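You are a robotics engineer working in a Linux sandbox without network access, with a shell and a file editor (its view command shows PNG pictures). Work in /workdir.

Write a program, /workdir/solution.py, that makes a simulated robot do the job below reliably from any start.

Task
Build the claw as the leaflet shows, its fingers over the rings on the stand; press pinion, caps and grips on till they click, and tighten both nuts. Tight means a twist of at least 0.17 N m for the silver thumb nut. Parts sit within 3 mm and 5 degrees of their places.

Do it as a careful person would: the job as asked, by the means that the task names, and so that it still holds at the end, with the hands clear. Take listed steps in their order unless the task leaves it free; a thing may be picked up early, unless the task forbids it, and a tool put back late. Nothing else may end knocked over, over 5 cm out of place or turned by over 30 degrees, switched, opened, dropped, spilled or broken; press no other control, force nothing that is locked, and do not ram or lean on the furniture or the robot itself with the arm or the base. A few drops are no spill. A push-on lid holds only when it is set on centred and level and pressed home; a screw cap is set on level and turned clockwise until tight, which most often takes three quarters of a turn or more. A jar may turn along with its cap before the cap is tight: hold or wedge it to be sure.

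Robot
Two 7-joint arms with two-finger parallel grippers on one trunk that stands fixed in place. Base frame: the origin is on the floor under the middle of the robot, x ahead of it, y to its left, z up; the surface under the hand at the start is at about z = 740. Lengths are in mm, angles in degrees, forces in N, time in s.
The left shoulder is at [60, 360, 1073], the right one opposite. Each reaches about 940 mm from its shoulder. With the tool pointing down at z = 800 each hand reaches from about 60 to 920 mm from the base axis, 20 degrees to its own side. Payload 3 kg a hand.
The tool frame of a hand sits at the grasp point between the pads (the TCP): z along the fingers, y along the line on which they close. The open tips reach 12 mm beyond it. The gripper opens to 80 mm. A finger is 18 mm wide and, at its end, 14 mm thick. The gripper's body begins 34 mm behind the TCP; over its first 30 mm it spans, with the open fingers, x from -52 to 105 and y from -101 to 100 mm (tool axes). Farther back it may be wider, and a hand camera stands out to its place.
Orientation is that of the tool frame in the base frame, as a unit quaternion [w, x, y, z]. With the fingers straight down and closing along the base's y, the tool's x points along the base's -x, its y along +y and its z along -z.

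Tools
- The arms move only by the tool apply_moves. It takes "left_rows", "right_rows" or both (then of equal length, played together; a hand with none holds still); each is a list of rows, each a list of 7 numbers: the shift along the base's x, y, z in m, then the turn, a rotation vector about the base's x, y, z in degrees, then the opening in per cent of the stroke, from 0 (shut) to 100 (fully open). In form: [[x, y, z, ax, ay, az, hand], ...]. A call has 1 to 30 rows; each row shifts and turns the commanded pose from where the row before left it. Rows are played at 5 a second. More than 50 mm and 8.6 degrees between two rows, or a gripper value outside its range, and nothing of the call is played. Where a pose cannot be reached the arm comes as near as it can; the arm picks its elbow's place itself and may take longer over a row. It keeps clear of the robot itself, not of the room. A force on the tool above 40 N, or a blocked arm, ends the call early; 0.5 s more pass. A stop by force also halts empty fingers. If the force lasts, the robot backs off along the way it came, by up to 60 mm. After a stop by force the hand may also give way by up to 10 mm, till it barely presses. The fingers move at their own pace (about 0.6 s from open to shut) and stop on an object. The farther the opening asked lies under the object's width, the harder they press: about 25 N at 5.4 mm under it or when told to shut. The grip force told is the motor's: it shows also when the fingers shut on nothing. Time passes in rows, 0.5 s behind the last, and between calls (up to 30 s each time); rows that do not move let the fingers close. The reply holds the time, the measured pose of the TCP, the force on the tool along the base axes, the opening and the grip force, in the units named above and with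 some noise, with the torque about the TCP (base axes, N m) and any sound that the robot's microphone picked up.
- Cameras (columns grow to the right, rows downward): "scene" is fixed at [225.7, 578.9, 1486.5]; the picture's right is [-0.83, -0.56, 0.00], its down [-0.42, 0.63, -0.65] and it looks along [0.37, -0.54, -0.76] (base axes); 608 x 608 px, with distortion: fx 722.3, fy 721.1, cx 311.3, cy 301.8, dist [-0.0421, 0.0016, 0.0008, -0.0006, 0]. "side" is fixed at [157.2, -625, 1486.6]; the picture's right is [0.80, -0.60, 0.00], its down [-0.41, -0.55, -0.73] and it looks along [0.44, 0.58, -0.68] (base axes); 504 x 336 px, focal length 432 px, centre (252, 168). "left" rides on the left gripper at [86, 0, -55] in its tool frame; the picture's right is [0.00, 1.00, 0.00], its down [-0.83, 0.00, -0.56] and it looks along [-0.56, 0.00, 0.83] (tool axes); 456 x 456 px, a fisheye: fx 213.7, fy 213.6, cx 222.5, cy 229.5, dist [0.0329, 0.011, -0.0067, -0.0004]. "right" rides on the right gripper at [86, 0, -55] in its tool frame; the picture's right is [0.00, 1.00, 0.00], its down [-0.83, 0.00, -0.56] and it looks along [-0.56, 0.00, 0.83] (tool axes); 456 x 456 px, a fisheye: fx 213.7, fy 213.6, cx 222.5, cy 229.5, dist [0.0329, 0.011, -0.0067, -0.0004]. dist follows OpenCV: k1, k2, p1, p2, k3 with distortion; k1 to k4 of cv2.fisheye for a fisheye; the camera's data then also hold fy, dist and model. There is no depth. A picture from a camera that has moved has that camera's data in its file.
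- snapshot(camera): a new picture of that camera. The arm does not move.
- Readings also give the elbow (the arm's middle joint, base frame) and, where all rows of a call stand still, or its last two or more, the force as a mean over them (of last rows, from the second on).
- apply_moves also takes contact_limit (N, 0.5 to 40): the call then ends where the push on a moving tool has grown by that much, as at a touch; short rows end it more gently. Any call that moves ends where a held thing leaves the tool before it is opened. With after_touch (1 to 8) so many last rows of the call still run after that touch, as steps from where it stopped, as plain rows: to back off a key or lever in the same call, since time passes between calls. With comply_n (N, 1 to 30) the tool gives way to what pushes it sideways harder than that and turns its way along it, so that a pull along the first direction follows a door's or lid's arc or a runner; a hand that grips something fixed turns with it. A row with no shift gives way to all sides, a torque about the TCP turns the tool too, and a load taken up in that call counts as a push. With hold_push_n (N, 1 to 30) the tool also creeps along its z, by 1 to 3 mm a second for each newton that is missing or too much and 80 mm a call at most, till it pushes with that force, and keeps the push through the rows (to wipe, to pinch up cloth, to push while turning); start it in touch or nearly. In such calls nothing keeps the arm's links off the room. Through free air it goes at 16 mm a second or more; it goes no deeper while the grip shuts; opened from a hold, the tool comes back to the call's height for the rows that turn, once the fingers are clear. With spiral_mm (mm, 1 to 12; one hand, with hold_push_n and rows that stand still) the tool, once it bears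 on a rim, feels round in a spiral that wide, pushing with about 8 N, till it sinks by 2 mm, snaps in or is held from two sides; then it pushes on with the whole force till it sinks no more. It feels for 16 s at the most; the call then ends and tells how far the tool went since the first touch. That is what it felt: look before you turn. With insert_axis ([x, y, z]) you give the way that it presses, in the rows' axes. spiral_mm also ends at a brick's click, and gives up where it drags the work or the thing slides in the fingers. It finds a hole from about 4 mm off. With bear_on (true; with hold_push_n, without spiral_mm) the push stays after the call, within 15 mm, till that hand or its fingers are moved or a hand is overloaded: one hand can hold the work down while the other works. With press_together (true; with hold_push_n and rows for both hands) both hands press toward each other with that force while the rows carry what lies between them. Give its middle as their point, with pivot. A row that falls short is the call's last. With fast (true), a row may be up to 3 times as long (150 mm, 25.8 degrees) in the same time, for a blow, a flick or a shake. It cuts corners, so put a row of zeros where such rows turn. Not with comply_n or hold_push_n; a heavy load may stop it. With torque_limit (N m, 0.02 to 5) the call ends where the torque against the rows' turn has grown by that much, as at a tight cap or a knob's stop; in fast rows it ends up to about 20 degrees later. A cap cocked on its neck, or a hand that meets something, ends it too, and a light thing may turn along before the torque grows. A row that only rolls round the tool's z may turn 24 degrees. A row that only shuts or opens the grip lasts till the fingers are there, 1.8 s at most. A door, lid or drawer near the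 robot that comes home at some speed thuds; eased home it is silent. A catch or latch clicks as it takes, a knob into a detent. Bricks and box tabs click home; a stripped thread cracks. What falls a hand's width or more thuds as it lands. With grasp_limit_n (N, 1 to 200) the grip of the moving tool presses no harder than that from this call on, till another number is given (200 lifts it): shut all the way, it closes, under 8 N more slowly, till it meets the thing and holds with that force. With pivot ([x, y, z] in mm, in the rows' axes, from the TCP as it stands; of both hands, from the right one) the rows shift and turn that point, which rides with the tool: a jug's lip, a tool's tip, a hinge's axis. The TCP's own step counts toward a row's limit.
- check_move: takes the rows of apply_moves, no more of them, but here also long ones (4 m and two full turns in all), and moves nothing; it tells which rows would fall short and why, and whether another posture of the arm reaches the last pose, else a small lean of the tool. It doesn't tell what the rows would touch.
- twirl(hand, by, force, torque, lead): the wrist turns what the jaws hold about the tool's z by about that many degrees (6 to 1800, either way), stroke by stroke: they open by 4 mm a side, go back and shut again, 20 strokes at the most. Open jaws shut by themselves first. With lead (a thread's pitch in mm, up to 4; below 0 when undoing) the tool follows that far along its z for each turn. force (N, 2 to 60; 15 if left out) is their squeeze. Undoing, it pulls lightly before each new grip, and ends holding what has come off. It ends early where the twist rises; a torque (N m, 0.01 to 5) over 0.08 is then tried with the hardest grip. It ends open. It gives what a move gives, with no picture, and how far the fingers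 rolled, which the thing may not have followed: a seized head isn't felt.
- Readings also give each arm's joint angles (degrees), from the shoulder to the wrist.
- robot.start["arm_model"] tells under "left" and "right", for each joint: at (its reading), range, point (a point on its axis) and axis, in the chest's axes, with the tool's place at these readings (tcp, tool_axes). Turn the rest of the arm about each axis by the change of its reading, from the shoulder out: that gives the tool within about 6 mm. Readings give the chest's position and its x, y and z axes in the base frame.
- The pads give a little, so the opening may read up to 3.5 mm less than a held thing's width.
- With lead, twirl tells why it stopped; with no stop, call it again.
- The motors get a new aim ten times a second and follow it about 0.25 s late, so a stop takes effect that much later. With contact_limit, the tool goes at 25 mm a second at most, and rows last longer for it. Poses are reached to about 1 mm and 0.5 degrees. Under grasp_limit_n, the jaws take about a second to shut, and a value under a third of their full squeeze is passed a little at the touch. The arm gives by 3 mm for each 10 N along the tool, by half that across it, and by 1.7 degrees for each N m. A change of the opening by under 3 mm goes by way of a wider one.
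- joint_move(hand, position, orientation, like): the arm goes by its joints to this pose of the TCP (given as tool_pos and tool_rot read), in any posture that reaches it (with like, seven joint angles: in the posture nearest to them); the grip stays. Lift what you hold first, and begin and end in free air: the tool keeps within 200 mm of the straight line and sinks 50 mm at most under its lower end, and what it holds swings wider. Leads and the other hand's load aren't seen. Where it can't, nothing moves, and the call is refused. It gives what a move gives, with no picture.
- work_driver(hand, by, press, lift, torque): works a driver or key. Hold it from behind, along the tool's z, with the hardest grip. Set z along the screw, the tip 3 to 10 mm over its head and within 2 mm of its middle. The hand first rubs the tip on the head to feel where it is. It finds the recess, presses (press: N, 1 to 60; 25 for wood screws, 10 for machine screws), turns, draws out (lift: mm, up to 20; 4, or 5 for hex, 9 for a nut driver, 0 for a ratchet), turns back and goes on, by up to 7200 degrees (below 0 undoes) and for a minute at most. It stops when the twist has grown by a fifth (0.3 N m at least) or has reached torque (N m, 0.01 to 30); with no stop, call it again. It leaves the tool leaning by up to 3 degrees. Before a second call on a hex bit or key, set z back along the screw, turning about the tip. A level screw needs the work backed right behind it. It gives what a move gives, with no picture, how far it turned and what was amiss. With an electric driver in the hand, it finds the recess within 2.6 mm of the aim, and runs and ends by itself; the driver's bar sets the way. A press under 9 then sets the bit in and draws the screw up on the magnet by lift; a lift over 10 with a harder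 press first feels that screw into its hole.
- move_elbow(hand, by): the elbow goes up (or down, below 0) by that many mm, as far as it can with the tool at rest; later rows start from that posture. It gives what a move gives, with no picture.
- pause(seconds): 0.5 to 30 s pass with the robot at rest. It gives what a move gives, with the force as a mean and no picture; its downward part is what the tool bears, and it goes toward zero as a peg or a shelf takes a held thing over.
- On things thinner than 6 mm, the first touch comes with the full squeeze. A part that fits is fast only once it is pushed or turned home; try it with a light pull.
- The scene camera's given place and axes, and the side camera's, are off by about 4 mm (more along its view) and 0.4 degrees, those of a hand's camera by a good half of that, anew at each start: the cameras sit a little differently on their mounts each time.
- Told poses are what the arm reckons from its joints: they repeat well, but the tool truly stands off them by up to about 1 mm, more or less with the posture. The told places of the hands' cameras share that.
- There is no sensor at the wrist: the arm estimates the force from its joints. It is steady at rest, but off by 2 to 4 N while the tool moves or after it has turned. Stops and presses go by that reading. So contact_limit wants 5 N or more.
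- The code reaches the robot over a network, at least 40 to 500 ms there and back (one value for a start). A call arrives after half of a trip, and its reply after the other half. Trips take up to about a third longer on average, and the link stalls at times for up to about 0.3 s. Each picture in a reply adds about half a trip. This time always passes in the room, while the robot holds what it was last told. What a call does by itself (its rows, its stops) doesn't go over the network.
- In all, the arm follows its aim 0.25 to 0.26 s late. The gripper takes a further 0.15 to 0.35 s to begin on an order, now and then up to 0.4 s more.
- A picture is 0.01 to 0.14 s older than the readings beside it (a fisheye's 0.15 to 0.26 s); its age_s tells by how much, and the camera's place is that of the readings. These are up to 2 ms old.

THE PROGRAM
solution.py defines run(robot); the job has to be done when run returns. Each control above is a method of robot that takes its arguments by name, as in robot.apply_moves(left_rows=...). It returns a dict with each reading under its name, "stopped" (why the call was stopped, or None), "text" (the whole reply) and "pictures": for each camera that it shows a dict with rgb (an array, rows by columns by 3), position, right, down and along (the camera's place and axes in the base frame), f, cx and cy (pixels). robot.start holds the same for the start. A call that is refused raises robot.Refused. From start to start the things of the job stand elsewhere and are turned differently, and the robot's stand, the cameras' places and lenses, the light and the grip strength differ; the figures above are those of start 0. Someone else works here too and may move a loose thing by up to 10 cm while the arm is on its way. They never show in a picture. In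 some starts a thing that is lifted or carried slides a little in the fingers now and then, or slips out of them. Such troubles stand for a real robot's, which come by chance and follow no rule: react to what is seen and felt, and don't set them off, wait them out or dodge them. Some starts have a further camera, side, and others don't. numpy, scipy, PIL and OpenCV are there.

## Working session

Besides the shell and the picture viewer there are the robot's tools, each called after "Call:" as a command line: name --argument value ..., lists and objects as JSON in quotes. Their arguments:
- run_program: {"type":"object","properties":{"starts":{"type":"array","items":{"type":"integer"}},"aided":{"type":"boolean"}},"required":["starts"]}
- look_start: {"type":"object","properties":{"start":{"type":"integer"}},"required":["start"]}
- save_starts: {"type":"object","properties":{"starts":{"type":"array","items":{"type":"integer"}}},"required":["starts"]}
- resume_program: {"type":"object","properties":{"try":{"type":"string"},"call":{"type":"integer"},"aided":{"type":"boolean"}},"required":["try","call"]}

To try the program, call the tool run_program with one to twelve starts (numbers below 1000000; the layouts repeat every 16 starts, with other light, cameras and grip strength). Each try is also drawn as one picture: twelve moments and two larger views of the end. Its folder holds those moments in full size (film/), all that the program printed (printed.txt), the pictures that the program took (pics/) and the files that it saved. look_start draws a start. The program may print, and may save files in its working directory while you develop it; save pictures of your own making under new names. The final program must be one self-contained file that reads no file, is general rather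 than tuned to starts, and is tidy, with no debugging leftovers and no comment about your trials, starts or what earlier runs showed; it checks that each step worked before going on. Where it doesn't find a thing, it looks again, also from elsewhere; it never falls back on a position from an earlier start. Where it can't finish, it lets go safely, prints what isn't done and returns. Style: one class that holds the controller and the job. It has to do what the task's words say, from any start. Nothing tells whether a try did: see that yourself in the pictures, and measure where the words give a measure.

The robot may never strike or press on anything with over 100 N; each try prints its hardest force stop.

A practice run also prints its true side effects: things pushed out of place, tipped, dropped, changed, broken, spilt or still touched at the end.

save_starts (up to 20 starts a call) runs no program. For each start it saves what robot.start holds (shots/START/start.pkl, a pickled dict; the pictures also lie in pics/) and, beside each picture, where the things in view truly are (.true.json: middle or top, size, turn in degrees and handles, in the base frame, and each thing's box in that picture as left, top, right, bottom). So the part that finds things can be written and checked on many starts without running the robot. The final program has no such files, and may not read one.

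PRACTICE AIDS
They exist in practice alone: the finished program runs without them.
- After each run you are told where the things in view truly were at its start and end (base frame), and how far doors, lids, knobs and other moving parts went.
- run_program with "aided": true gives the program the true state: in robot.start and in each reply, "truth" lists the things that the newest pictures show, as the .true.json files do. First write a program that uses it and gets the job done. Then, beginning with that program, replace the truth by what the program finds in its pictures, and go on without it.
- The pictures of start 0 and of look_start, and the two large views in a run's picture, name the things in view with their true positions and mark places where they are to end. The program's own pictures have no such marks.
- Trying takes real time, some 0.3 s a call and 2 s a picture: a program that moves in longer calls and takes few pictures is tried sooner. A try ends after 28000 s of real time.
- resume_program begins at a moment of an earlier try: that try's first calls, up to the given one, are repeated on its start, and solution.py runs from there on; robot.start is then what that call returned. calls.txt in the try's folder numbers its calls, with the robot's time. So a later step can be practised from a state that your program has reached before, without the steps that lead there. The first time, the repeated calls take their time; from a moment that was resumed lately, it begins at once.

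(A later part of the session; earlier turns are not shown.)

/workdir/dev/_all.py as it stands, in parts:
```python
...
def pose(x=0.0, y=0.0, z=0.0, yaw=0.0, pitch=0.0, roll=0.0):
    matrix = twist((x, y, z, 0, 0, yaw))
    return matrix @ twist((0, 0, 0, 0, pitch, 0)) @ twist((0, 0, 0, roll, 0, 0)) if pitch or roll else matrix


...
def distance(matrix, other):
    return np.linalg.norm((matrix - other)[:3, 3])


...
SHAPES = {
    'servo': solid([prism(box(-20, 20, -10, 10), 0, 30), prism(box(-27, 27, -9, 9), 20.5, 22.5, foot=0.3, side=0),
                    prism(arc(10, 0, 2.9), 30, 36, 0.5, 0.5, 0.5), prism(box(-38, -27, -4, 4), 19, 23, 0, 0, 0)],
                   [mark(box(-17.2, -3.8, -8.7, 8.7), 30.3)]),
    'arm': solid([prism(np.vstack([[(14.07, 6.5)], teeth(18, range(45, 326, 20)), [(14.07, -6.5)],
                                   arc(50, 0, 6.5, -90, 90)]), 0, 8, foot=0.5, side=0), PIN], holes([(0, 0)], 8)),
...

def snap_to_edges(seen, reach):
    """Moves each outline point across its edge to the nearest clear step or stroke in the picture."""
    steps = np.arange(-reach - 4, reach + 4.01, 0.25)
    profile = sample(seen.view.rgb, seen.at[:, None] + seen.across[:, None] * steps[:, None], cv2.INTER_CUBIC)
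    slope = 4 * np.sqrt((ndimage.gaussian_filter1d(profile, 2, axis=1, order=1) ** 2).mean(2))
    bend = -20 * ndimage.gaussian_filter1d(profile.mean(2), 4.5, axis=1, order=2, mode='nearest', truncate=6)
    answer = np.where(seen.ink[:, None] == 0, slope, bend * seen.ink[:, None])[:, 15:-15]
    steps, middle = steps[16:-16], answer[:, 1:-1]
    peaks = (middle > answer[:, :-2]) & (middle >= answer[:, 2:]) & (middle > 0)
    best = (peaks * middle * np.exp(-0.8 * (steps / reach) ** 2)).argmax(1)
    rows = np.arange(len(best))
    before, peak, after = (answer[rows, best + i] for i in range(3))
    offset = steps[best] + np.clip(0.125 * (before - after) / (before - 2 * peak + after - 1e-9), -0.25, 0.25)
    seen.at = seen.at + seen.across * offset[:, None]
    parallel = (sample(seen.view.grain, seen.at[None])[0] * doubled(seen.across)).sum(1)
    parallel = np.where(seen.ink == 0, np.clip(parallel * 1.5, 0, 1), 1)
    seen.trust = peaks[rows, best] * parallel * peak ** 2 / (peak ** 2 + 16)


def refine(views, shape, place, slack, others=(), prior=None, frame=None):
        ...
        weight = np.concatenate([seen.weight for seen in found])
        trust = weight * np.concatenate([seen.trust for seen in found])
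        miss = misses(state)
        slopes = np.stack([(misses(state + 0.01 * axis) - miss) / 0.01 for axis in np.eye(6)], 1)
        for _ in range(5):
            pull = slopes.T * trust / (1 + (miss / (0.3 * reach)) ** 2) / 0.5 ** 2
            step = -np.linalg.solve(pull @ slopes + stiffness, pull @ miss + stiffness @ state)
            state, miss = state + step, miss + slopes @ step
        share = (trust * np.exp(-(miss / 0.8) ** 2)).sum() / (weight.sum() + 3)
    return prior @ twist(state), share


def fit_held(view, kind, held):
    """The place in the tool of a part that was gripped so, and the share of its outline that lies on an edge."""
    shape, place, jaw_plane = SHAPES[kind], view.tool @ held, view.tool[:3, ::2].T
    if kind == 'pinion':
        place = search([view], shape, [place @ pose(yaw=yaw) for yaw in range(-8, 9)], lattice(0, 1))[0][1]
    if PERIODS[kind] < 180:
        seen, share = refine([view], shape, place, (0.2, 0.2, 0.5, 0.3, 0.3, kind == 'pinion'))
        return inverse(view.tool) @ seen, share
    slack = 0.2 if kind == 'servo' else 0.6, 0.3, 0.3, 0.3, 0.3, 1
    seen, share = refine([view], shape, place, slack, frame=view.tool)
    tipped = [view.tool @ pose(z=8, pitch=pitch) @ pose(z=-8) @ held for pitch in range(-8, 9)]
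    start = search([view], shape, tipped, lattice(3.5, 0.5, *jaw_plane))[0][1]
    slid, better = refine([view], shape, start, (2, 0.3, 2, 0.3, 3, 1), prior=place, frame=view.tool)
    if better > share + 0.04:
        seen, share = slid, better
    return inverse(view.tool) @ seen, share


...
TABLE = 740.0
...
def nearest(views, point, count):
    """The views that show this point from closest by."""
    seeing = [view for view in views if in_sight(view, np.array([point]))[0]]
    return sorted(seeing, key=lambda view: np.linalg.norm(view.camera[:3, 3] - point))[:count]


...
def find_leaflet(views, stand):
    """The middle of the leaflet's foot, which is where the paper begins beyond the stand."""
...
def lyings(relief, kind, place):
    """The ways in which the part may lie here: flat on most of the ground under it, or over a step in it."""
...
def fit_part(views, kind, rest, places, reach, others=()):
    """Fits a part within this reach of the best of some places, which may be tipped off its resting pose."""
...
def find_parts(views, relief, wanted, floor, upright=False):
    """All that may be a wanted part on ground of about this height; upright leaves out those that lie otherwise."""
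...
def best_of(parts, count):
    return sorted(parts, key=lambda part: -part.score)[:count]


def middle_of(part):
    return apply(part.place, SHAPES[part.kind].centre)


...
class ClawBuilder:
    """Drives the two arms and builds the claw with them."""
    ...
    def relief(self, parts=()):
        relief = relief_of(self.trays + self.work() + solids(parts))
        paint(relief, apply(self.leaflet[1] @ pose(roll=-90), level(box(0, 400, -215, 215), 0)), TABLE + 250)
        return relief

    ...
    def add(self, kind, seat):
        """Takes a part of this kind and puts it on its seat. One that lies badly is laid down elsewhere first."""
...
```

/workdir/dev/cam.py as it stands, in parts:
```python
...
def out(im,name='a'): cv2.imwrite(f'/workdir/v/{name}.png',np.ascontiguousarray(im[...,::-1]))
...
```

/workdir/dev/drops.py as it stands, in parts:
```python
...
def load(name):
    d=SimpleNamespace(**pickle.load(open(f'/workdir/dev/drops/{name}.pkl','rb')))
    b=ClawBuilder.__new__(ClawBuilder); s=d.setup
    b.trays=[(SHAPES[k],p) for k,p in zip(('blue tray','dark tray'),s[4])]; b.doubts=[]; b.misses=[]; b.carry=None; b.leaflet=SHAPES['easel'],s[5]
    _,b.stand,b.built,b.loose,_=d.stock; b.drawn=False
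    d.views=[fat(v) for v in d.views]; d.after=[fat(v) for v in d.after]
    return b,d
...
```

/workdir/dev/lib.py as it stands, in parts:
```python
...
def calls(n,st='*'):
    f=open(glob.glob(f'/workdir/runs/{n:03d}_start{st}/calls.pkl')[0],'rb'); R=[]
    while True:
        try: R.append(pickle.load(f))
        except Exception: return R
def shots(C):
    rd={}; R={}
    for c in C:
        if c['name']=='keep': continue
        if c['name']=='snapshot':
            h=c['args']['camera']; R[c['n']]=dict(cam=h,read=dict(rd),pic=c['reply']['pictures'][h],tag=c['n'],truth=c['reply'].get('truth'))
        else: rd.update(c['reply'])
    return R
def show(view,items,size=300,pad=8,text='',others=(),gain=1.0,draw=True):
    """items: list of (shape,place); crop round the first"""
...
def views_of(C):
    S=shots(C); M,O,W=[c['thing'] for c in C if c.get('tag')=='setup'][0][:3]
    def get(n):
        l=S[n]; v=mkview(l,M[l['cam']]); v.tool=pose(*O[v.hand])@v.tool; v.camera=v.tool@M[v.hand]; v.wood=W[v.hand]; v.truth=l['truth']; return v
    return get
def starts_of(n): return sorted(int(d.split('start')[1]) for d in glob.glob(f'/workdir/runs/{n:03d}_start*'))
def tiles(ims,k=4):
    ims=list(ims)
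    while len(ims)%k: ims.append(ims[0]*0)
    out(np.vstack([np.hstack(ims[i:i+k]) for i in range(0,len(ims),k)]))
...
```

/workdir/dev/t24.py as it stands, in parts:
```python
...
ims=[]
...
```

```bash
cd /workdir && awk '/===== 9 nut/,/===== 11/' runs/025_start96/log.txt | cut -c1-150 | head -90
```

```text
[192 359s] ===== 9 nut
[192 359s] pick nut left cost 1.89 at [528. -29. 740.] grasp [ 0.  -0.  16.5] tool [ -0.  -0. -48.] open 10 10
[195 370s]   loose [0.76 0.46 0.   0.   0.   0.  ] 0.4 0.31
[197 372s]   loose [ 0.34 -0.03  0.   -0.   -0.    0.  ] 0.43 0.29
[199 376s]   shut [ 0.08  0.18 -0.2   0.1  -0.05 -0.16] w 23.0
[202 382s]   held [-0.   -0.15  0.08 -0.09  0.04 -0.  ] 0.55 w 23.0
[202 382s]   stand [-0.21  0.21 -0.34] z 0.16 0.49
[204 386s]   over2 [-0.24  0.42  4.16  0.16 -0.13  0.22]
[205 388s]   entry [ 0.52 -0.06 -0.44  0.16 -0.13  0.22] above -0.44
[206 389s]   down  [ 0.5  -0.03 -0.44  0.25 -0.07  0.22] False
[211 396s]   stand [ 0.61  0.42 -0.02] z 0.25 0.48
[211 396s]   built nut [-0.53 -0.34  4.06  0.  ] 0.44
[217 414s]   stroke 4.33 [-34.69  -0.75  37.05] 23.0
[221 424s]   stroke 3.79 [-35.3   -0.27  36.75] 23.0
[225 434s]   stroke 3.26 [-34.    -0.24  35.65] 23.0
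[229 444s]   stroke 2.73 [-32.8   -0.51  34.25] 23.0
[233 453s]   stroke 2.19 [-33.69  -0.63  34.35] 23.0
[237 462s]   stroke 1.66 [-34.1   -0.24  33.65] 23.0
[241 473s]   stroke 1.13 [-34.    -0.24  32.35] 23.0
[245 482s]   stroke 0.59 [-33.8   -0.53  33.05] 23.0
[249 491s]   stroke 0.2 [-33.99  -0.94  32.35] 23.0
[253 498s]   twist False 100.0 21.2
[254 501s]   twist False 80.22 21.1
[255 503s]   twist False 60.0 20.9
[256 506s]   twist False 40.03 20.6
[257 507s]   twist False 20.18 20.9
[258 509s]   twist False -0.24 21.4
[259 511s]   twist True -9.38 20.9
[260 512s]   twist True -13.97 20.9
[261 514s]   twist False -33.94 21.0
[262 517s]   twist False -53.6 21.3
[263 519s]   twist False -73.83 21.0
[264 522s]   twist False -94.03 20.9
[267 525s]   stand [ 0.03 -0.2  -0.28] z -0.3 0.44
[267 525s]   built nut [-0.17 -0.36 -0.33  0.  ] 0.52
[267 525s] SETBACK the nut is not tight
[272 539s]   twist False 100.47 21.1
[273 542s]   twist False 80.25 21.0
[274 544s]   twist False 60.42 20.8
[275 547s]   twist False 40.5 20.5
[276 549s]   twist False 20.02 20.8
[277 552s]   twist False 0.24 21.0
[278 554s]   twist True -17.31 21.1
[279 555s]   twist True -17.87 21.1
[280 557s]   twist False -38.07 21.2
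[281 558s]   twist True -44.85 21.0
[284 562s]   stand [ 0.4  -0.68  0.18] z 0.19 0.48
[284 562s]   built nut [-0.16  0.06  6.3   0.  ] 0.2
[284 562s]   built nut [-0.16  0.06  6.3   0.  ] 0.2
[286 568s]   stand [-0.54  0.37 -0.09] z 0.04 0.43
[286 568s]   built nut [-0.38  0.   -2.28 -0.  ] 0.68
[286 568s] ===== 10 nut
[286 568s] pick nut right cost 5.77 at [ 635. -377.  744.] grasp [-0.   0.  18.7] tool [ 0. -0. 48.] open 10 10
[289 577s]   loose [ 0.36 -0.28 -0.   -0.    0.   -0.  ] 0.69 0.66
[291 579s]   loose [ 0.46  0.56 -0.   -0.    0.   -0.  ] 0.72 0.69
[293 583s]   shut [-0.01  0.44  0.34  0.47  0.08 -0.1 ] w 23.2
[296 588s]   held [ 0.09 -0.07 -0.24  0.01 -0.08 -0.  ] 0.64 w 23.2
[296 588s]   stand [ 0.44  0.99 -0.05] z 0.1 0.6
[298 592s]   over2 [ 0.38 -0.06  3.94 -0.04 -0.19  0.16]
[299 593s]   entry [-0.02  0.16 -0.26  0.05 -0.06  0.16] above -0.26
[300 594s]   down  [-0.02  0.16 -0.26  0.05 -0.06  0.16] False
[305 602s]   stand [-0.06 -0.59  0.21] z -0.05 0.62
[305 602s]   built nut [-0.07 -0.09  4.27 -0.  ] 0.76
[310 617s]   stroke 4.27 [56.02  0.19 36.79] 23.5
[314 627s]   stroke 3.73 [55.93 -0.21 36.49] 23.5
[318 636s]   stroke 3.2 [55.83 -0.11 35.69] 23.5
[322 646s]   stroke 2.67 [56.13 -0.11 34.39] 23.5
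[326 654s]   stroke 2.13 [56.13 -0.21 34.29] 23.5
[330 664s]   stroke 1.6 [56.23 -0.2  34.49] 23.5
[334 674s]   stroke 1.07 [56.13 -0.21 33.29] 23.5
[338 684s]   stroke 0.53 [56.13 -0.31 33.49] 23.5
[342 692s]   stroke 0.2 [55.62  0.18 33.09] 23.5
[346 700s]   twist False 100.05 21.0
[347 702s]   twist False 80.14 20.9
[348 705s]   twist False 59.92 21.3
[349 708s]   twist False 39.92 20.8
[350 710s]   twist False 19.82 21.3
[351 711s]   twist True 7.52 21.0
[352 714s]   twist False -12.47 21.2
[353 715s]   twist True -19.13 20.9
[354 718s]   twist False -39.11 21.1
[355 720s]   twist True -49.93 20.7
[358 723s]   stand [-0.03  0.18 -0.01] z 0.05 0.63
[358 723s]   built nut [ 0.14 -0.18 -0.39 -0.  ] 0.71
[358 723s] ===== 11 left finger
```

```bash
cd /workdir/dev && cat t24.py t31.py; cat > t39.py <<'E'
from lib import *
C=calls(25,106); V=views_of(C); ims=[]
for c in C:
    if c.get('tag')=='loose' and c['thing'][0]=='grip':
        k,p,s=c['thing']; v=V(c['n'])
        ims+=[show(v,[(SHAPES[k],p)],pad=25,text=f"{c['n']} {s:.2f}",gain=2.5,draw=False),show(v,[(SHAPES[k],p)],pad=25,gain=2.5)]
tiles(ims[4:],6)
E
python t39.py
```

```text
from lib import *
C=calls(int(sys.argv[1]),int(sys.argv[2])); V=views_of(C)
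L=[(c['n'],c['thing']) for c in C if c.get('tag')=='loose' and c['thing'][0]==sys.argv[3]]
ims=[]
for n,(k,p,s) in L[-16:]:
    v=V(n); ims.append(show(v,[(SHAPES[k],p)],pad=30,text=f'{n} {s:.2f} {p[:3,3].round()}',size=250))
tiles(ims)
from lib import *
for r in map(int,sys.argv[1:]):
  for st in starts_of(r):
    C=[c for c in calls(r,st) if c['name']=='apply_moves']; D=[]; G=[]; F=[]
    for a,b,c in zip(C,C[1:],C[2:]):
        if 'torque_limit' in b['args']:
            h='left' if 'left_rows' in b['args'] else 'right'
            T=[x['reply'][h+'_torque'][2] for x in (a,b,c)]; D.append((T[1]-T[0],T[1]-T[2],T[1])); G.append(a['reply'][h+'_gripper_force']); F.append('T' if b['reply']['stopped'] else '.')
    if D: D=np.array(D); print(r,st,'grip',np.mean(G).round(1),len(D),'mean',D.mean(0),'sd',D.std(0),''.join(F))
```

View /workdir/v/a.png

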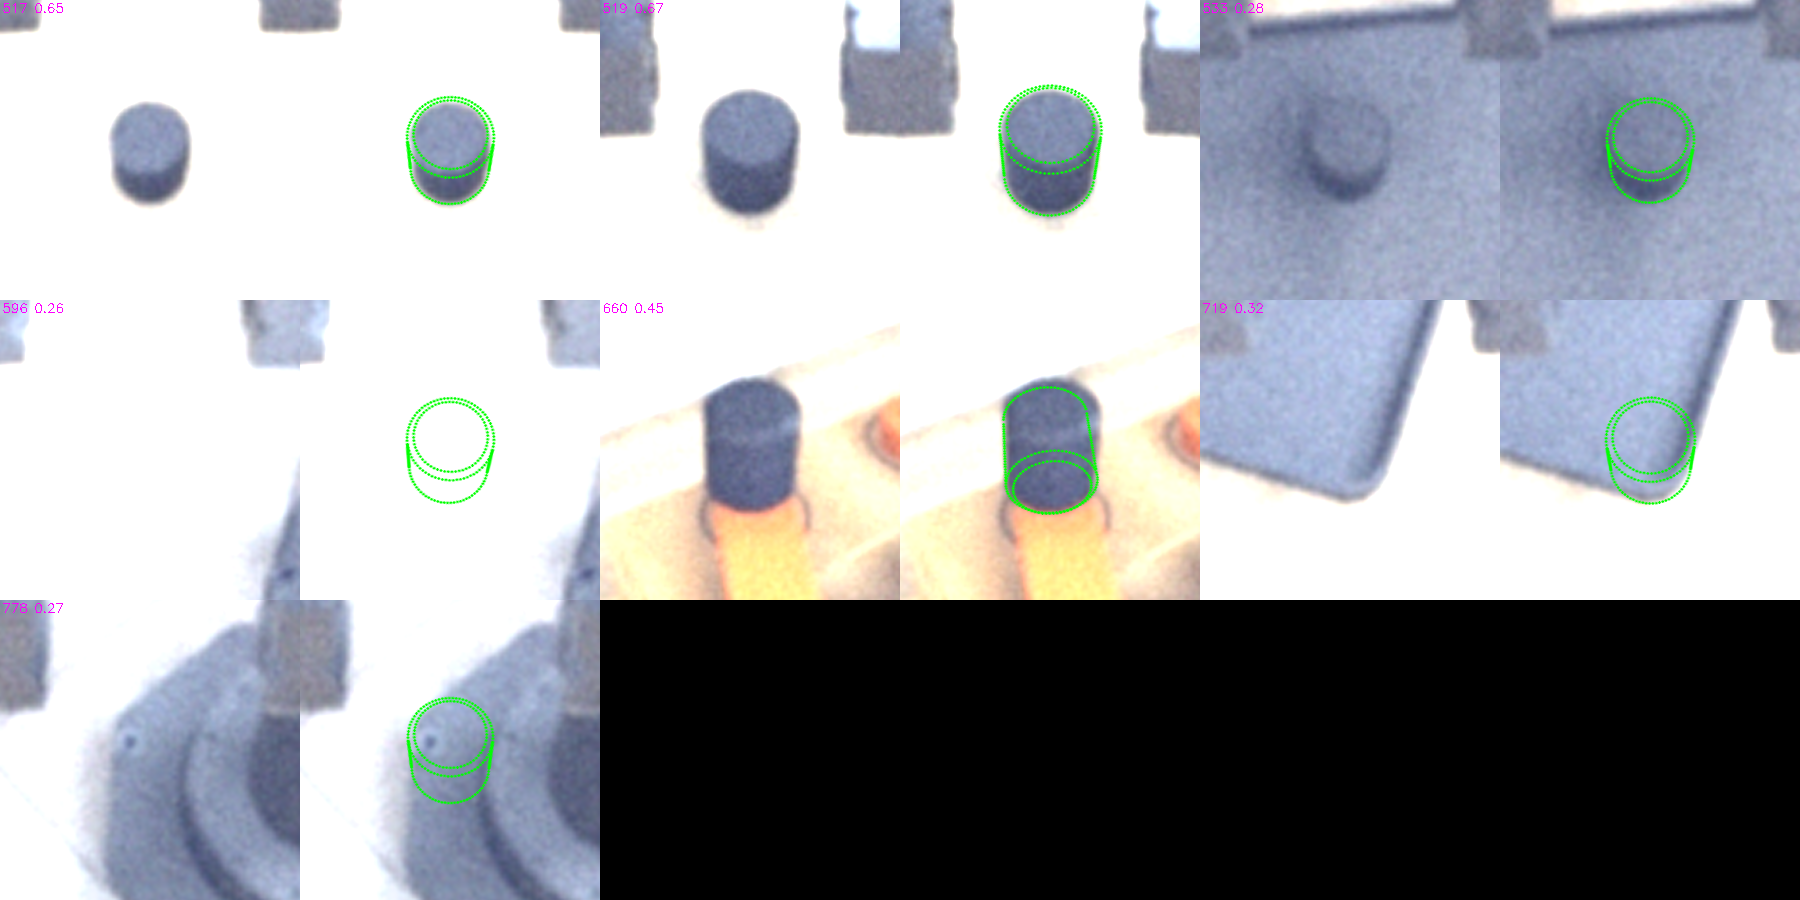

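```bash
cd /workdir/dev && ls -d ../runs/*/calls.pkl | sed 's/..\/runs\///; s/\/calls.pkl//' | tr '\n' ' '; echo; cat t25.py t26.py; nproc; cat two.sh; python - <<'E'
import json
for st in range(16):
    try: T=json.load(open(f'/workdir/shots/{st}/pics/000_scene.true.json'))['things']
    except Exception as e: print(st,'-'); continue
    print(st,[t['centre'] for t in T if t['name']=='rubber grip'])
E
```

```text
008_start1 009_start10 009_start7 010_start0 010_start11 010_start12 010_start13 010_start14 010_start2 010_start3 010_start4 010_start5 010_start6 010_start8 010_start9 011_start0 011_start2 011_start5 012_start17 012_start19 012_start20 012_start22 012_start23 012_start24 012_start25 012_start26 012_start27 012_start29 012_start30 012_start31 013_start16 013_start17 013_start18 013_start20 013_start21 013_start23 013_start24 013_start25 013_start26 013_start27 013_start28 013_start31 014_start0 015_start34 015_start35 015_start36 015_start37 015_start38 015_start39 015_start40 015_start41 015_start43 015_start45 015_start46 015_start47 016_start32 016_start33 016_start42 016_start44 016_start50 016_start52 016_start54 016_start57 016_start62 016_start63 017_start64 017_start65 017_start66 017_start68 017_start70 017_start73 017_start74 017_start76 017_start78 017_start79 018_start73 019_start73 020_start41 021_start80 021_start81 021_start83 021_start85 021_start87 021_start88 021_start89 021_start91 021_start93 021_start94 022_start206 022_start208 022_start210 022_start211 022_start213 022_start214 022_start215 022_start217 022_start220 022_start221 023_start0 025_start100 025_start101 025_start105 025_start106 025_start107 025_start110 025_start96 
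from lib import *
import pickle
half=int(sys.argv[1]); R=[]
jobs=[(r,s) for r in (13,15,17) for s in starts_of(r)][half::2]
for r,st in jobs:
    try: C=calls(r,st); V=views_of(C)
    except Exception as e: continue
    for c in C:
        if c.get('tag')!='loose': continue
        k,p,s=c['thing']
        if lean(p)>4: continue
        try: v=V(c['n'])
        except KeyError: continue
        h=v.tool[2,3]-p[2,3]; first=h>62+(20 if k=='servo' else 0)
        nul=[]
        if PERIODS[k]<180:
          for d in ((0,25),(0,-25)):
            q=pose(*(v.tool[:3,:2]@d*(1,1,0)))@p
            f=fit_part([v],k,q,[q],6 if first else 2); nul.append((f.share,f.score))
        R.append((r,st,c['n'],k,first,s,colour_match([v],k,p),nul))
pickle.dump(R,open(f'/tmp/t25_{half}.pkl','wb'))
import pickle,numpy as np
R=sum([pickle.load(open(f'/tmp/t25_{h}.pkl','rb')) for h in (0,1)],[])
np.set_printoptions(precision=2,suppress=True,linewidth=200)
for k in sorted({r[3] for r in R}):
    for first in (True,False):
        Q=[r for r in R if r[3]==k and r[4]==first]
        s=np.sort([r[5] for r in Q]); nul=np.array([n for r in Q for n in r[7]]).reshape(-1,2)
        print(k,first,len(Q),'low',s[:9],'med',np.median(s).round(2), 'null', np.percentile(nul[:,0],[50,75,90,97]) if len(nul) else '', np.percentile(nul[:,1],[75,90,97]) if len(nul) else '')
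2
#!/bin/bash
export OMP_NUM_THREADS=1 OPENBLAS_NUM_THREADS=1; cd /workdir/dev; (python $1 0 >/tmp/a.txt & sleep 1; python $1 1 > /tmp/b.txt; wait); sort /tmp/a.txt /tmp/b.txt
0 [[753.0, 95.0, 753.0]]
1 [[629.0, -260.0, 753.0]]
2 [[544.0, -321.0, 749.0]]
3 [[503.0, -360.0, 749.0]]
4 [[516.0, -46.0, 749.0]]
5 [[671.0, -316.0, 749.0]]
6 [[589.0, -173.0, 753.0]]
7 [[519.0, -244.0, 749.0]]
8 [[804.0, -281.0, 753.0]]
9 [[475.0, -206.0, 749.0]]
10 [[788.0, 188.0, 753.0]]
11 [[602.0, -368.0, 749.0]]
12 [[841.0, -156.0, 753.0]]
13 [[634.0, -118.0, 753.0]]
14 [[712.0, -112.0, 753.0]]
15 [[715.0, -169.0, 753.0]]
```

```bash
cd /workdir/dev && cat > t40.py <<'E'
# cache of survey candidates for small parts
from lib import *
half=int(sys.argv[1]); seen=set(); jobs=[]
for r in (25,22,21,17,16,15,13):
    for s in starts_of(r):
        if s not in seen: seen.add(s); jobs.append((r,s))
os.makedirs('/tmp/cand',exist_ok=True)
for r,st in jobs[half::2]:
    try:
        f=open(f'/workdir/runs/{r:03d}_start{st}/calls.pkl','rb'); C=[]
        while not C or C[-1].get('tag')!='setup': C.append(pickle.load(f))
    except Exception: continue
    V=views_of(C); s=C[-1]['thing']
    b=ClawBuilder.__new__(ClawBuilder); vs=[V(n) for n in list(shots(C))[:12]]
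    b.stand=s[3]; b.trays=[(SHAPES[k],p) for k,p in zip(('blue tray','dark tray'),s[4])]; b.loose=[]; b.built=[]
    b.leaflet=SHAPES['easel'],(s[5] if r>=15 else find_leaflet(vs,b.stand)@pose(roll=90))
    pickle.dump((C,b.leaflet[1]),open(f'/tmp/cand/{st}.pkl','wb'))
    F=best_of(find_parts(vs,b.relief(),{'grip':2},TABLE,True),5)
    print(f'{st%16:2d} {st:3d}',' '.join(f'{p.place[0,3]:.0f},{p.place[1,3]:.0f}:{p.score:.2f}' for p in F),flush=True)
E
time ./two.sh t40.py
```

```text
 0  16 704,67:0.43 753,95:0.42 561,62:0.30 787,61:0.15 617,175:0.11
 0  32 704,67:0.52 753,95:0.51 562,66:0.26 561,165:0.15 788,61:0.14
 0  64 753,94:0.38 704,66:0.33 561,62:0.26 787,61:0.16 616,174:0.07
 0  80 752,96:0.48 703,68:0.47 561,65:0.22 785,62:0.16 720,69:0.14
 0  96 704,66:0.46 753,94:0.42 562,65:0.24 789,61:0.16 566,149:0.16
 0 208 704,67:0.58 753,95:0.55 566,68:0.21 786,61:0.16 575,68:0.08
 1  17 629,-259:0.66 811,-150:0.61 584,115:0.16 774,320:0.13 780,320:0.11
 1  33 810,-150:0.69 628,-259:0.68 582,115:0.24 580,318:0.19 808,117:0.15
 1  65 629,-260:0.65 810,-150:0.55 805,-149:0.25 583,114:0.21 581,317:0.17
 1  81 628,-259:0.62 810,-150:0.60 583,115:0.18 757,321:0.13 732,319:0.13
 2  18 514,3:0.72 543,-320:0.67 561,363:0.16 562,160:0.16 787,363:0.12
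 2  34 544,-322:0.70 514,2:0.69 563,159:0.15 562,363:0.15 788,362:0.11
 2  50 513,2:0.77 542,-321:0.50 560,362:0.17 561,159:0.15 787,362:0.11
 2  66 514,2:0.79 544,-321:0.74 598,363:0.21 561,362:0.17 562,159:0.17
 2 210 513,2:0.83 543,-321:0.77 584,358:0.19 560,362:0.18 561,158:0.17
 3  35 453,-289:0.69 503,-361:0.66 561,64:0.24 565,204:0.20 561,263:0.20
 3  83 504,-360:0.52 453,-288:0.48 562,66:0.21 597,166:0.13 577,68:0.08
 3 211 453,-290:0.79 503,-362:0.79 561,60:0.24 566,147:0.18 788,59:0.17
 4  20 718,41:0.73 515,-46:0.73 718,51:0.31 562,66:0.24 564,130:0.11
 4  36 717,41:0.76 515,-47:0.75 716,51:0.29 561,64:0.23 788,60:0.16
 4  52 516,-46:0.74 717,42:0.71 716,52:0.28 560,62:0.26 786,61:0.17
 4  68 515,-46:0.78 718,41:0.75 561,64:0.23 785,60:0.16 566,104:0.14
 4 100 515,-46:0.77 718,41:0.60 561,63:0.20 717,49:0.18 781,68:0.12
 5  21 670,-316:0.69 597,143:0.51 560,362:0.16 784,363:0.14 561,159:0.14
 5  37 670,-316:0.66 597,143:0.54 561,363:0.18 562,159:0.16 786,363:0.15
 5  85 671,-316:0.75 597,143:0.40 562,159:0.16 560,362:0.15 785,363:0.13
 5 101 671,-316:0.78 597,142:0.46 561,363:0.16 562,158:0.16 712,158:0.14
 5 213 671,-315:0.81 597,144:0.43 562,159:0.16 560,362:0.15 784,364:0.11
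 6  38 487,139:0.74 589,-173:0.65 561,159:0.18 561,363:0.18 788,363:0.13
 6  54 488,139:0.72 589,-174:0.62 561,362:0.17 788,362:0.17 562,159:0.16
 6  70 487,139:0.71 589,-174:0.67 562,159:0.17 561,362:0.15 788,362:0.15
 6 214 488,139:0.80 589,-173:0.73 560,363:0.19 594,361:0.15 562,160:0.15
 7  23 455,-81:0.69 519,-244:0.67 561,163:0.17 553,367:0.16 779,374:0.12
 7  39 519,-243:0.71 455,-81:0.68 560,163:0.19 553,366:0.17 786,171:0.12
 7  87 454,-82:0.62 519,-245:0.53 559,163:0.17 553,366:0.15 786,169:0.11
 7 215 455,-81:0.65 520,-244:0.64 554,366:0.19 561,163:0.19 780,374:0.13
 8  24 835,-335:0.75 804,-281:0.54 828,202:0.18 827,-336:0.17 828,348:0.14
 8  40 836,-334:0.75 836,-334:0.75 805,-280:0.71 804,-280:0.50 620,363:0.21
 8  88 835,-335:0.78 835,-335:0.78 804,-280:0.73 801,-282:0.27 830,359:0.14
 9  25 556,-266:0.74 475,-207:0.72 592,287:0.18 811,336:0.13 826,134:0.12
 9  41 476,-206:0.72 556,-266:0.62 636,90:0.24 804,125:0.13 822,129:0.11
 9  57 556,-265:0.83 475,-206:0.81 635,89:0.20 593,287:0.14 826,129:0.11
 9  73 556,-266:0.75 475,-207:0.69 636,89:0.22 593,286:0.17 813,335:0.11
 9  89 557,-265:0.71 476,-206:0.70 640,90:0.22 592,287:0.15 828,129:0.12
 9 105 556,-266:0.65 475,-208:0.63 636,89:0.28 593,286:0.17 822,127:0.11
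 9 217 556,-265:0.72 475,-206:0.71 637,89:0.22 594,287:0.13 812,337:0.10
10  26 617,-230:0.73 788,187:0.32 331,-321:0.25 339,136:0.20 336,321:0.18
10  42 617,-230:0.59 788,187:0.47 788,187:0.47 333,317:0.19 882,362:0.14
10  74 616,-230:0.81 787,187:0.37 339,133:0.22 340,-49:0.20 335,320:0.20
10 106 616,-229:0.72 788,188:0.30 335,320:0.22 340,-320:0.21 338,-93:0.17
11  27 602,-368:0.78 648,-289:0.72 620,112:0.20 607,315:0.16 835,111:0.13
11  43 602,-368:0.65 647,-289:0.57 614,110:0.25 619,316:0.14 832,110:0.10
11  91 602,-368:0.70 648,-289:0.59 617,111:0.25 826,110:0.16 830,313:0.11
11 107 602,-368:0.69 648,-289:0.66 616,109:0.28 830,109:0.14 835,313:0.11
12  28 841,-156:0.81 841,-156:0.81 545,-245:0.76 616,315:0.19 834,111:0.12
12  44 840,-156:0.77 544,-245:0.74 614,111:0.23 787,115:0.13 835,314:0.12
12  76 545,-245:0.71 841,-156:0.67 665,109:0.16 832,314:0.12 829,158:0.09
12 220 544,-245:0.78 840,-156:0.69 620,115:0.22 830,314:0.12 830,110:0.10
13  45 634,-118:0.72 769,-131:0.70 619,363:0.22 618,159:0.20 832,159:0.11
13  93 770,-131:0.76 634,-118:0.74 826,159:0.15 829,362:0.14 690,362:0.11
13 221 770,-131:0.73 634,-118:0.72 617,363:0.27 617,159:0.23 832,363:0.12
14  46 614,-12:0.81 711,-112:0.65 561,210:0.17 561,409:0.14 786,413:0.10
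14  62 614,-12:0.73 711,-112:0.65 562,410:0.18 561,209:0.15 786,413:0.11
14  78 615,-11:0.77 712,-112:0.74 561,411:0.16 562,210:0.16 786,413:0.10
14  94 615,-12:0.69 712,-112:0.69 563,410:0.16 562,209:0.13 786,413:0.10
14 110 614,-12:0.72 711,-112:0.68 562,411:0.19 562,210:0.14 788,298:0.11
14 206 614,-12:0.74 711,-112:0.70 561,412:0.15 562,210:0.15 793,298:0.14
15  31 629,-246:0.52 715,-168:0.51 561,363:0.19 562,160:0.18 789,160:0.12
15  47 630,-246:0.59 715,-168:0.53 561,160:0.18 689,329:0.17 560,363:0.15
15  63 629,-246:0.67 715,-169:0.64 561,363:0.18 562,159:0.17 572,158:0.10
15  79 630,-246:0.74 715,-169:0.72 562,158:0.18 561,362:0.17 788,158:0.11
real	1m35.739s
user	2m56.744s
sys	0m4.467s
```

```bash
cd /workdir/dev && cat > t41.py <<'E'
from lib import *
import lib,inspect
half=int(sys.argv[1])
src=open('_all.py').read(); a=src.index('def snap_to_edges'); base=src[a:src.index('def fit_held')]
VAR={'now':base,
 'b30':base.replace('(peak ** 2 + 16)','(peak ** 2 + np.minimum(profile.mean((1,2))/30,4)**2)'),
 'b50':base.replace('(peak ** 2 + 16)','(peak ** 2 + np.clip(profile.mean((1,2))/20-1.5,1,4)**2)'),
 'bal':base.replace("share = (trust * np.exp(-(miss / 0.8) ** 2)).sum() / (weight.sum() + 3)","share = balanced(found,trust * np.exp(-(miss / 0.8) ** 2),weight)"),
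}
VAR['b50bal']=VAR['bal'].replace('(peak ** 2 + 16)','(peak ** 2 + np.clip(profile.mean((1,2))/20-1.5,1,4)**2)')
def balanced(found,t,w):
    p=np.vstack([s.points for s in found]); k=(np.arctan2(p[:,1],p[:,0])*3/np.pi+3).astype(int)%6
    T,W=np.bincount(k,t,6),np.bincount(k,w,6)+0.5
    return np.exp(np.average(np.log(T/W+0.05),weights=W))-0.05
lib.balanced=balanced
for st in [16,32,64,80,96,208,21,37,85,101,213,26,42,74,106,105,107,221,83,31][half::2]:
    C,Lf=pickle.load(open(f'/tmp/cand/{st}.pkl','rb')); V=views_of(C); s=C[-1]['thing']
    b=ClawBuilder.__new__(ClawBuilder); vs=[V(n) for n in list(shots(C))[:12]]
    b.stand=s[3]; b.trays=[(SHAPES[k],p) for k,p in zip(('blue tray','dark tray'),s[4])]; b.loose=[]; b.built=[]; b.leaflet=SHAPES['easel'],Lf
    exec(base,vars(lib)); R=b.relief()
    F=best_of(find_parts(vs,R,{'grip':2},TABLE,True),6); F=[p for i,p in enumerate(F) if all(distance(p.place,q.place)>12 for q in F[:i])]
    o=[]
    for name,code in VAR.items():
        exec(code,vars(lib)); S=[]
        for p in F:
            close=nearest(vs,middle_of(p),4); close=[v for v in close if v.hand==close[0].hand]
            S.append(fit_part(close[:3],'grip',p.rest,lyings(R,'grip',p.rest),2.5).score)
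        o.append(f'{name} {min(S[:2]):.2f}/{max(S[2:]):.2f}')
    print(f'{st%16:2d} {st:3d}',' '.join(o),flush=True)
E
time ./two.sh t41.py
```

```text
 0  16 now 0.42/0.30 b30 0.48/0.32 b50 0.50/0.32 bal 0.37/0.19 b50bal 0.46/0.23
 0  32 now 0.51/0.26 b30 0.58/0.27 b50 0.58/0.27 bal 0.47/0.14 b50bal 0.53/0.15
 0  64 now 0.33/0.26 b30 0.43/0.27 b50 0.45/0.28 bal 0.31/0.13 b50bal 0.43/0.15
 0  80 now 0.47/0.25 b30 0.58/0.26 b50 0.60/0.26 bal 0.45/0.13 b50bal 0.58/0.15
 0  96 now 0.42/0.23 b30 0.48/0.24 b50 0.49/0.24 bal 0.39/0.14 b50bal 0.46/0.15
 0 208 now 0.55/0.21 b30 0.63/0.22 b50 0.64/0.23 bal 0.53/0.12 b50bal 0.63/0.13
 3  83 now 0.48/0.21 b30 0.49/0.23 b50 0.49/0.23 bal 0.47/0.12 b50bal 0.47/0.14
 5  21 now 0.51/0.16 b30 0.53/0.16 b50 0.53/0.16 bal 0.45/0.10 b50bal 0.48/0.10
 5  37 now 0.54/0.18 b30 0.56/0.18 b50 0.56/0.18 bal 0.49/0.11 b50bal 0.52/0.11
 5  85 now 0.40/0.15 b30 0.42/0.16 b50 0.42/0.16 bal 0.27/0.09 b50bal 0.30/0.09
 5 101 now 0.46/0.16 b30 0.49/0.17 b50 0.49/0.17 bal 0.39/0.10 b50bal 0.43/0.10
 5 213 now 0.43/0.16 b30 0.45/0.17 b50 0.46/0.17 bal 0.37/0.10 b50bal 0.41/0.11
 9 105 now 0.63/0.25 b30 0.64/0.28 b50 0.64/0.28 bal 0.63/0.13 b50bal 0.64/0.16
10  26 now 0.32/0.24 b30 0.43/0.27 b50 0.44/0.28 bal 0.27/0.16 b50bal 0.40/0.20
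10  42 now 0.47/0.18 b30 0.54/0.19 b50 0.55/0.20 bal 0.45/0.11 b50bal 0.54/0.13
10  74 now 0.37/0.22 b30 0.46/0.26 b50 0.47/0.27 bal 0.35/0.18 b50bal 0.45/0.25
10 106 now 0.30/0.21 b30 0.38/0.24 b50 0.40/0.24 bal 0.27/0.18 b50bal 0.38/0.23
11 107 now 0.66/0.28 b30 0.70/0.29 b50 0.71/0.29 bal 0.66/0.14 b50bal 0.70/0.16
13 221 now 0.73/0.27 b30 0.75/0.28 b50 0.75/0.29 bal 0.72/0.15 b50bal 0.74/0.18
15  31 now 0.51/0.19 b30 0.53/0.19 b50 0.54/0.19 bal 0.49/0.12 b50bal 0.52/0.13
real	1m7.973s
user	2m3.688s
sys	0m1.578s
```

```bash
cd /workdir && for s in 96 100 101 105 106 107 110; do echo == $s; awk '/===== 6 spacer/,/===== 8/' runs/025_start$s/log.txt | grep "pick\|held\|entry\|down\|built\|SETB" | cut -c1-150; done; cd dev; python t31.py 17 21 25
```

```text
== 96
[139 266s] pick spacer right cost 2.24 at [ 463. -282.  740.] grasp [-0.  -0.  13.5] tool [ 0. -0. 60.] open 10 10
[150 286s]   held [-0.01  0.01 -0.35 -0.01  0.04 -0.  ] 0.69 w 10.6
[153 291s]   entry [ 0.05  0.11  9.83  0.29 -0.5  -0.26] above 0.03
[154 293s]   down  [ 0.36  0.02 -0.47  0.18 -0.27 -0.26] False
[157 297s]   built spacer [-0.3  -0.12 -0.   -0.  ] 0.38
[157 297s] pick spacer right cost 1.53 at [ 505. -322.  740.] grasp [ 0.  -0.  13.5] tool [ 0. -0. 48.] open 10 10
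[167 315s]   held [ 0.04  0.01  0.08 -0.03 -0.05 -0.  ] 0.76 w 11.2
[170 320s]   entry [ 0.1   0.35 10.13  0.41 -0.12 -0.18] above 0.33
[171 322s]   down  [-0.04  0.31  0.13  0.41 -0.12 -0.18] False
[174 326s]   built spacer [ 0.37 -0.14 -0.   -0.  ] 0.52
== 100
[151 330s] pick spacer right cost 8.45 at [ 790. -255.  744.] grasp [ 0.   0.  16.4] tool [-0. -5. -0.] open 10 10
[161 351s]   held [-0.19 -0.01 -0.6  -0.03  0.11  0.  ] 0.8 w 10.8
[164 356s]   entry [-0.32  0.04  9.89  0.1   0.14  0.25] above 0.09
[165 358s]   down  [-0.37  0.23 -0.31  0.1   0.14  0.25] False
[168 363s]   built spacer [ 0.11 -0.52 -0.    0.  ] 0.46
[168 363s] pick spacer right cost 13.05 at [ 749. -398.  740.] grasp [-0.  -0.  15.4] tool [-15.   0.  90.] open 6 -12
[177 398s] put down [455. -15. 740.] lean 0.0 above -0.0
[179 402s] pick spacer right cost 1.61 at [455. -15. 740.] grasp [ 0.   0.  13.5] tool [ 0.  0. 93.] open 10 10
[188 418s]   held [-0.02 -0.08 -0.45 -0.05 -0.08  0.  ] 0.75 w 10.8
[191 423s]   entry [ 0.45 -0.17 10.01  0.31  0.06  0.24] above 0.22
[192 426s]   down  [ 0.45 -0.17 -0.29  0.31  0.06  0.24] False
[195 429s]   built spacer [ 0.58 -0.03 -0.    0.  ] 0.53
== 101
[137 317s] pick spacer right cost 2.28 at [ 615. -209.  744.] grasp [-0.   0.  13.5] tool [ 0. -0. 60.] open 10 10
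[148 341s]   held [ 0.06 -0.11 -0.01 -0.04  0.02 -0.  ] 0.67 w 10.5
[151 348s]   entry [ 0.09  0.33 10.25  0.18 -0.09 -0.06] above 0.45
[152 350s]   down  [-0.05  0.61 -0.55  0.18 -0.09 -0.06] False
[155 354s]   built spacer [-0.41  0.02 -0.   -0.  ] 0.4
[155 354s] pick spacer right cost 1.51 at [ 520. -200.  740.] grasp [-0.   0.  13.5] tool [ 0. -0. 60.] open 10 10
[164 374s]   held [ 0.02 -0.14 -0.39 -0.03 -0.04 -0.  ] 0.81 w 11.0
[167 380s]   entry [-0.12 -0.3   9.64 -0.04 -0.2   0.03] above -0.16
[168 383s]   down  [-0.04 -0.01 -0.46 -0.04 -0.2   0.03] False
[171 387s]   built spacer [ 0.3 -0.2 -0.  -0. ] 0.54
== 105
[148 355s] pick cap right cost 0.03 at [549. -91. 740.] grasp [-0.   0.  14.5] tool [ 0. -0. 72.] open 10 -13
[158 386s] put down [470. -20. 740.] lean 0.0 above 0.49
[168 406s] pick spacer right cost 18.46 at [870. -80. 740.] grasp [ 0.   0.  16.4] tool [  0. -30. 180.] open 10 -12
[177 432s] put down [425.  -0. 740.] lean 0.0 above 0.0
[179 436s] pick spacer right cost 2.23 at [425.  -0. 740.] grasp [ 0.   0.  13.5] tool [ 0.  0. 90.] open 10 10
[188 455s]   held [ 0.02  0.08  0.32  0.03  0.06 -0.  ] 0.52 w 11.0
[191 461s]   entry [-0.41  0.21  9.74 -0.03  0.06  0.22] above -0.05
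[192 463s]   down  [-0.55 -0.21 -0.06 -0.03  0.06  0.22] False
[195 467s]   built spacer [-0.4  -0.12 -0.   -0.  ] 0.33
[195 467s] pick spacer right cost 1.7 at [ 741. -368.  740.] grasp [ 0.   0.  13.5] tool [ 0. -0. 60.] open 10 10
[204 486s]   held [ 0.1   0.04  0.88 -0.02 -0.07  0.  ] 0.67 w 10.8
[207 492s]   entry [-0.34 -0.11  9.32 -0.25  0.11 -0.04] above -0.48
[208 494s]   down  [ 0.03 -0.18 -0.48 -0.1   0.17 -0.04] False
[211 498s]   built spacer [-0.09  0.32  0.   -0.  ] 0.43
== 106
[186 427s] pick spacer right cost 5.05 at [ 540. -213.  740.] grasp [-0.  -0.  14.9] tool [-9.  5. 60.] open 10 10
[197 454s]   held [-0.02 -0.03 -0.15 -0.02 -0.01 -0.  ] 0.68 w 10.6
[200 460s]   entry [ 0.41 -0.52  9.69 -0.01 -0.07  0.35] above -0.11
[201 462s]   down  [ 0.2  -0.28 -0.21 -0.01 -0.07  0.35] False
[204 466s]   built spacer [ 0.03  0.05  0.   -0.  ] 0.53
[204 466s] pick spacer right cost 1.48 at [ 679. -332.  740.] grasp [ 0.  -0.  13.5] tool [ 0. -0. 48.] open 10 10
[213 488s]   held [-0.1  -0.09 -0.73 -0.01 -0.04 -0.  ] 0.74 w 11.0
[216 494s]   entry [-0.2  -0.01  9.75  0.17  0.16  0.27] above -0.05
[217 496s]   down  [-0.02 -0.11 -0.15  0.17  0.16  0.15] False
[220 500s]   built spacer [-0.28  0.47  0.    0.  ] 0.51
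== 107
[148 346s] pick spacer right cost 34.99 at [ 839. -100.  740.] grasp [-0.   0.  19.9] tool [-12. -27. 156.] open 3.6 -12
[158 380s] put down [450. -20. 740.] lean 0.0 above -0.1
[160 385s] pick spacer left cost 2.19 at [450. -20. 740.] grasp [ 0.   0.  13.5] tool [ -0.  -0. -87.] open 10 10
[171 409s]   held [ 0.03  0.08 -0.27  0.03 -0.02 -0.  ] 0.7 w 10.6
[174 416s]   entry [ 0.43  0.23  9.72  0.14 -0.06  0.02] above -0.08
[175 418s]   down  [-0.63 -0.11 -0.08  0.14 -0.06  0.02] False
[178 422s]   built spacer [-0.44  0.15 -0.   -0.  ] 0.41
[178 422s] pick spacer right cost 2.11 at [545. -22. 740.] grasp [ 0.   0.  13.5] tool [ 0. -0. 36.] open 10 10
[189 448s]   held [-0.1   0.15 -0.41  0.04  0.03 -0.  ] 0.7 w 10.8
[192 454s]   entry [ 0.26  0.08  9.59 -0.11  0.1   0.06] above -0.21
[193 456s]   down  [ 0.17  0.03 -0.31 -0.11  0.1   0.06] False
[196 460s]   built spacer [-0.06  0.37 -0.   -0.  ] 0.44
== 110
[188 469s] pick spacer left cost 3.82 at [587. -50. 744.] grasp [-0.   0.  14.2] tool [  5.   1. -84.] open 6 10
[197 486s]   held [ 0.    0.21 -0.37  0.06  0.05  0.01] 0.64 w 11.0
[200 493s]   entry [ 0.11 -0.2   9.49  0.23  0.02  0.06] above -0.31
[201 495s]   down  [ 0.57 -0.01  0.49  0.23  0.02  0.06] False
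[204 499s]   built spacer [ 0.12  0.65 -0.   -0.  ] 0.33
[204 499s] pick cap left cost 0.58 at [519.  86. 740.] grasp [ 0.   0.  14.5] tool [ -0.  -0. -30.] open 10 -13
[213 531s] put down [510. -75. 740.] lean 0.0 above -0.2
[223 552s] pick spacer left cost 11.36 at [822.  66. 740.] grasp [ 0.  -0.  16.2] tool [   3.  -25. -174.] open 10 -12
[232 576s] put down [410. 130. 740.] lean 0.0 above 0.2
[234 580s] pick spacer left cost 1.59 at [410. 130. 740.] grasp [-0.   0.  13.5] tool [ -0.  -0. -78.] open 10 10
[243 598s]   held [-0.15  0.16 -0.19  0.04  0.09  0.  ] 0.74 w 11.0
[246 604s]   entry [-0.2   0.17  9.43 -0.24 -0.12 -0.12] above -0.37
[247 606s]   down  [-0.15  0.26 -0.07 -0.24 -0.12 -0.12] False
[250 610s]   built spacer [-0.36  0.11  0.    0.  ] 0.53
17 64 grip 43.1 9 mean [-0.03 -0.06 -0.03] sd [0.11 0.07 0.07] TTTT.TTTT
17 65 grip 34.8 8 mean [ 0.01 -0.02  0.02] sd [0.14 0.11 0.09] TTTTTTTT
17 66 grip 24.2 9 mean [ 0.02 -0.    0.03] sd [0.16 0.05 0.06] TTTTT.TTT
17 68 grip 27.0 14 mean [-0.    0.02  0.02] sd [0.12 0.05 0.08] ..TT.TT.T..TTT
17 70 grip 29.1 11 mean [0.03 0.03 0.06] sd [0.09 0.06 0.08] TTT.TT.TT.T
17 73 grip 23.0 29 mean [ 0.01  0.03 -0.04] sd [0.14 0.08 0.11] T......TT..TT.T...TT..T.T..TT
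17 74 grip 40.2 8 mean [-0.05 -0.06 -0.01] sd [0.12 0.06 0.06] TTTTTTTT
17 76 grip 33.0 9 mean [-0.11 -0.07 -0.05] sd [0.15 0.09 0.1 ] .TTTTTTTT
17 78 grip 38.0 9 mean [-0.03 -0.03 -0.03] sd [0.15 0.1  0.09] TTTT.TTTT
17 79 grip 24.1 11 mean [-0.01  0.    0.03] sd [0.08 0.06 0.05] .TT.TT.TTTT
21 80 grip 28.0 15 mean [ 0.02 -0.    0.02] sd [0.11 0.11 0.07] .T.....TT..TT.T
21 81 grip 37.0 12 mean [ 0.01 -0.01 -0.01] sd [0.16 0.17 0.12] ....TTT..TTT
21 83 grip 37.1 13 mean [-0.02 -0.   -0.01] sd [0.13 0.1  0.09] ..TT...T..TTT
21 85 grip 39.9 12 mean [-0.01  0.    0.01] sd [0.1  0.09 0.11] .T.TTT....TT
21 87 grip 31.0 18 mean [ 0.   -0.01  0.01] sd [0.12 0.11 0.08] .....T.T.T....T.TT
21 88 grip 34.0 14 mean [-0.04 -0.   -0.01] sd [0.14 0.14 0.11] ....T.TT.T..TT
21 89 grip 37.0 11 mean [-0.03 -0.01 -0.06] sd [0.15 0.17 0.11] .TTT.TT...T
21 91 grip 42.0 11 mean [-0.03  0.01 -0.03] sd [0.15 0.16 0.13] ...TTT..TTT
21 93 grip 29.9 15 mean [0.01 0.04 0.05] sd [0.23 0.15 0.13] ...TT.T.....TTT
21 94 grip 34.9 14 mean [0.   0.02 0.03] sd [0.11 0.09 0.08] ...TT.T...T.TT
25 96 grip 21.0 32 mean [-0.   -0.    0.02] sd [0.17 0.17 0.1 ] ......TT..........TT.T.....T.T.T
25 100 grip 21.0 23 mean [ 0.02 -0.01  0.04] sd [0.14 0.13 0.1 ] ........TTT........TT.T
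25 101 grip 32.0 10 mean [ 0.    0.02 -0.03] sd [0.11 0.11 0.07] ..TTT..TTT
25 105 grip 22.1 21 mean [0.02 0.01 0.03] sd [0.19 0.16 0.1 ] .....TT....T.....TT.T
25 106 grip 29.0 19 mean [ 0.01 -0.01  0.01] sd [0.15 0.15 0.1 ] ......TT.T......TTT
25 107 grip 25.0 16 mean [ 0.02 -0.    0.04] sd [0.13 0.1  0.07] ...TT..T...T.T.T
25 110 grip 37.0 10 mean [0.   0.   0.01] sd [0.13 0.13 0.07] ...TTT.TTT
```

```bash
cd /workdir && sed -n 150,235p runs/024_start100/calls.txt | awk '{printf "%s:%s ", $1, substr($4,1,4)}'; echo; ls runs/024_start100/pics | grep png | sed -n 46,72p | tr '\n' ' '; echo; grep -n snapshot runs/024_start100/calls.txt | sed -n 46,72p | cut -d: -f1 | tr '\n' ' '; echo;  ls runs/024_start105/pics | grep png | sed -n 44,82p | tr '\n' ' '
```

```text
150:appl 151:appl 152:appl 153:appl 154:appl 155:appl 156:snap 157:appl 158:appl 159:snap 160:appl 161:snap 162:appl 163:appl 164:appl 165:appl 166:snap 167:appl 168:appl 169:appl 170:appl 171:appl 172:appl 173:snap 174:appl 175:snap 176:appl 177:snap 178:appl 179:appl 180:appl 181:appl 182:appl 183:appl 184:appl 185:appl 186:snap 187:appl 188:snap 189:appl 190:appl 191:appl 192:appl 193:snap 194:appl 195:move 196:appl 197:appl 198:appl 199:appl 200:appl 201:appl 202:appl 203:snap 204:appl 205:snap 206:appl 207:snap 208:appl 209:appl 210:appl 211:appl 212:snap 213:appl 214:appl 215:appl 216:appl 217:appl 218:appl 219:snap 220:appl 221:snap 222:appl 223:snap 224:appl 225:appl 226:appl 227:appl 228:appl 229:snap 230:appl 231:appl 232:appl 233:appl 234:appl 235:appl 
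175_left.png 181_left.png 188_left.png 192_right.png 194_right.png 199_right.png 207_right.png 210_right.png 212_right.png 222_right.png 224_right.png 229_right.png 240_right.png 242_right.png 244_right.png 250_right.png 257_right.png 260_right.png 262_right.png 268_right.png 276_right.png 278_right.png 280_right.png 285_right.png 295_right.png 352_right.png 354_right.png 
161 166 173 175 177 186 188 193 203 205 207 212 219 221 223 229 236 238 240 245 254 307 309 311 316 325 378 
161_left.png 169_left.png 173_right.png 175_right.png 177_right.png 179_right.png 182_right.png 188_right.png 190_right.png 193_right.png 203_right.png 205_right.png 215_right.png 217_right.png 219_right.png 222_right.png 224_right.png 231_right.png 235_left.png 243_right.png 246_right.png 249_right.png 251_right.png 256_right.png 266_right.png 269_left.png 272_left.png 277_left.png 284_left.png 286_left.png 288_left.png 300_right.png 302_right.png 308_right.png 315_right.png 317_right.png 319_right.png 326_right.png 333_right.png 
```

```bash
cd /workdir/dev && python - <<'E'
import glob,cv2,numpy as np
from cam import out
ims=[]
for st,ns in ((100,(210,212,222,224,229,240,242,244)),(105,(203,205,215,222,224,231,243,246,249,251,256,266,269,272,277,284))):
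  for n in ns:
    f=glob.glob(f'/workdir/runs/024_start{st}/pics/{n:03d}_*.png')[0]
    im=cv2.resize(cv2.imread(f)[200:360,143:303,::-1],(256,256),interpolation=cv2.INTER_CUBIC); cv2.putText(im,f'{st} {n}',(2,14),0,0.5,(255,0,255)); ims.append(im)
out(np.vstack([np.hstack(ims[i:i+6]) for i in range(0,len(ims),6)]))
E
```

```text
(no output)
```

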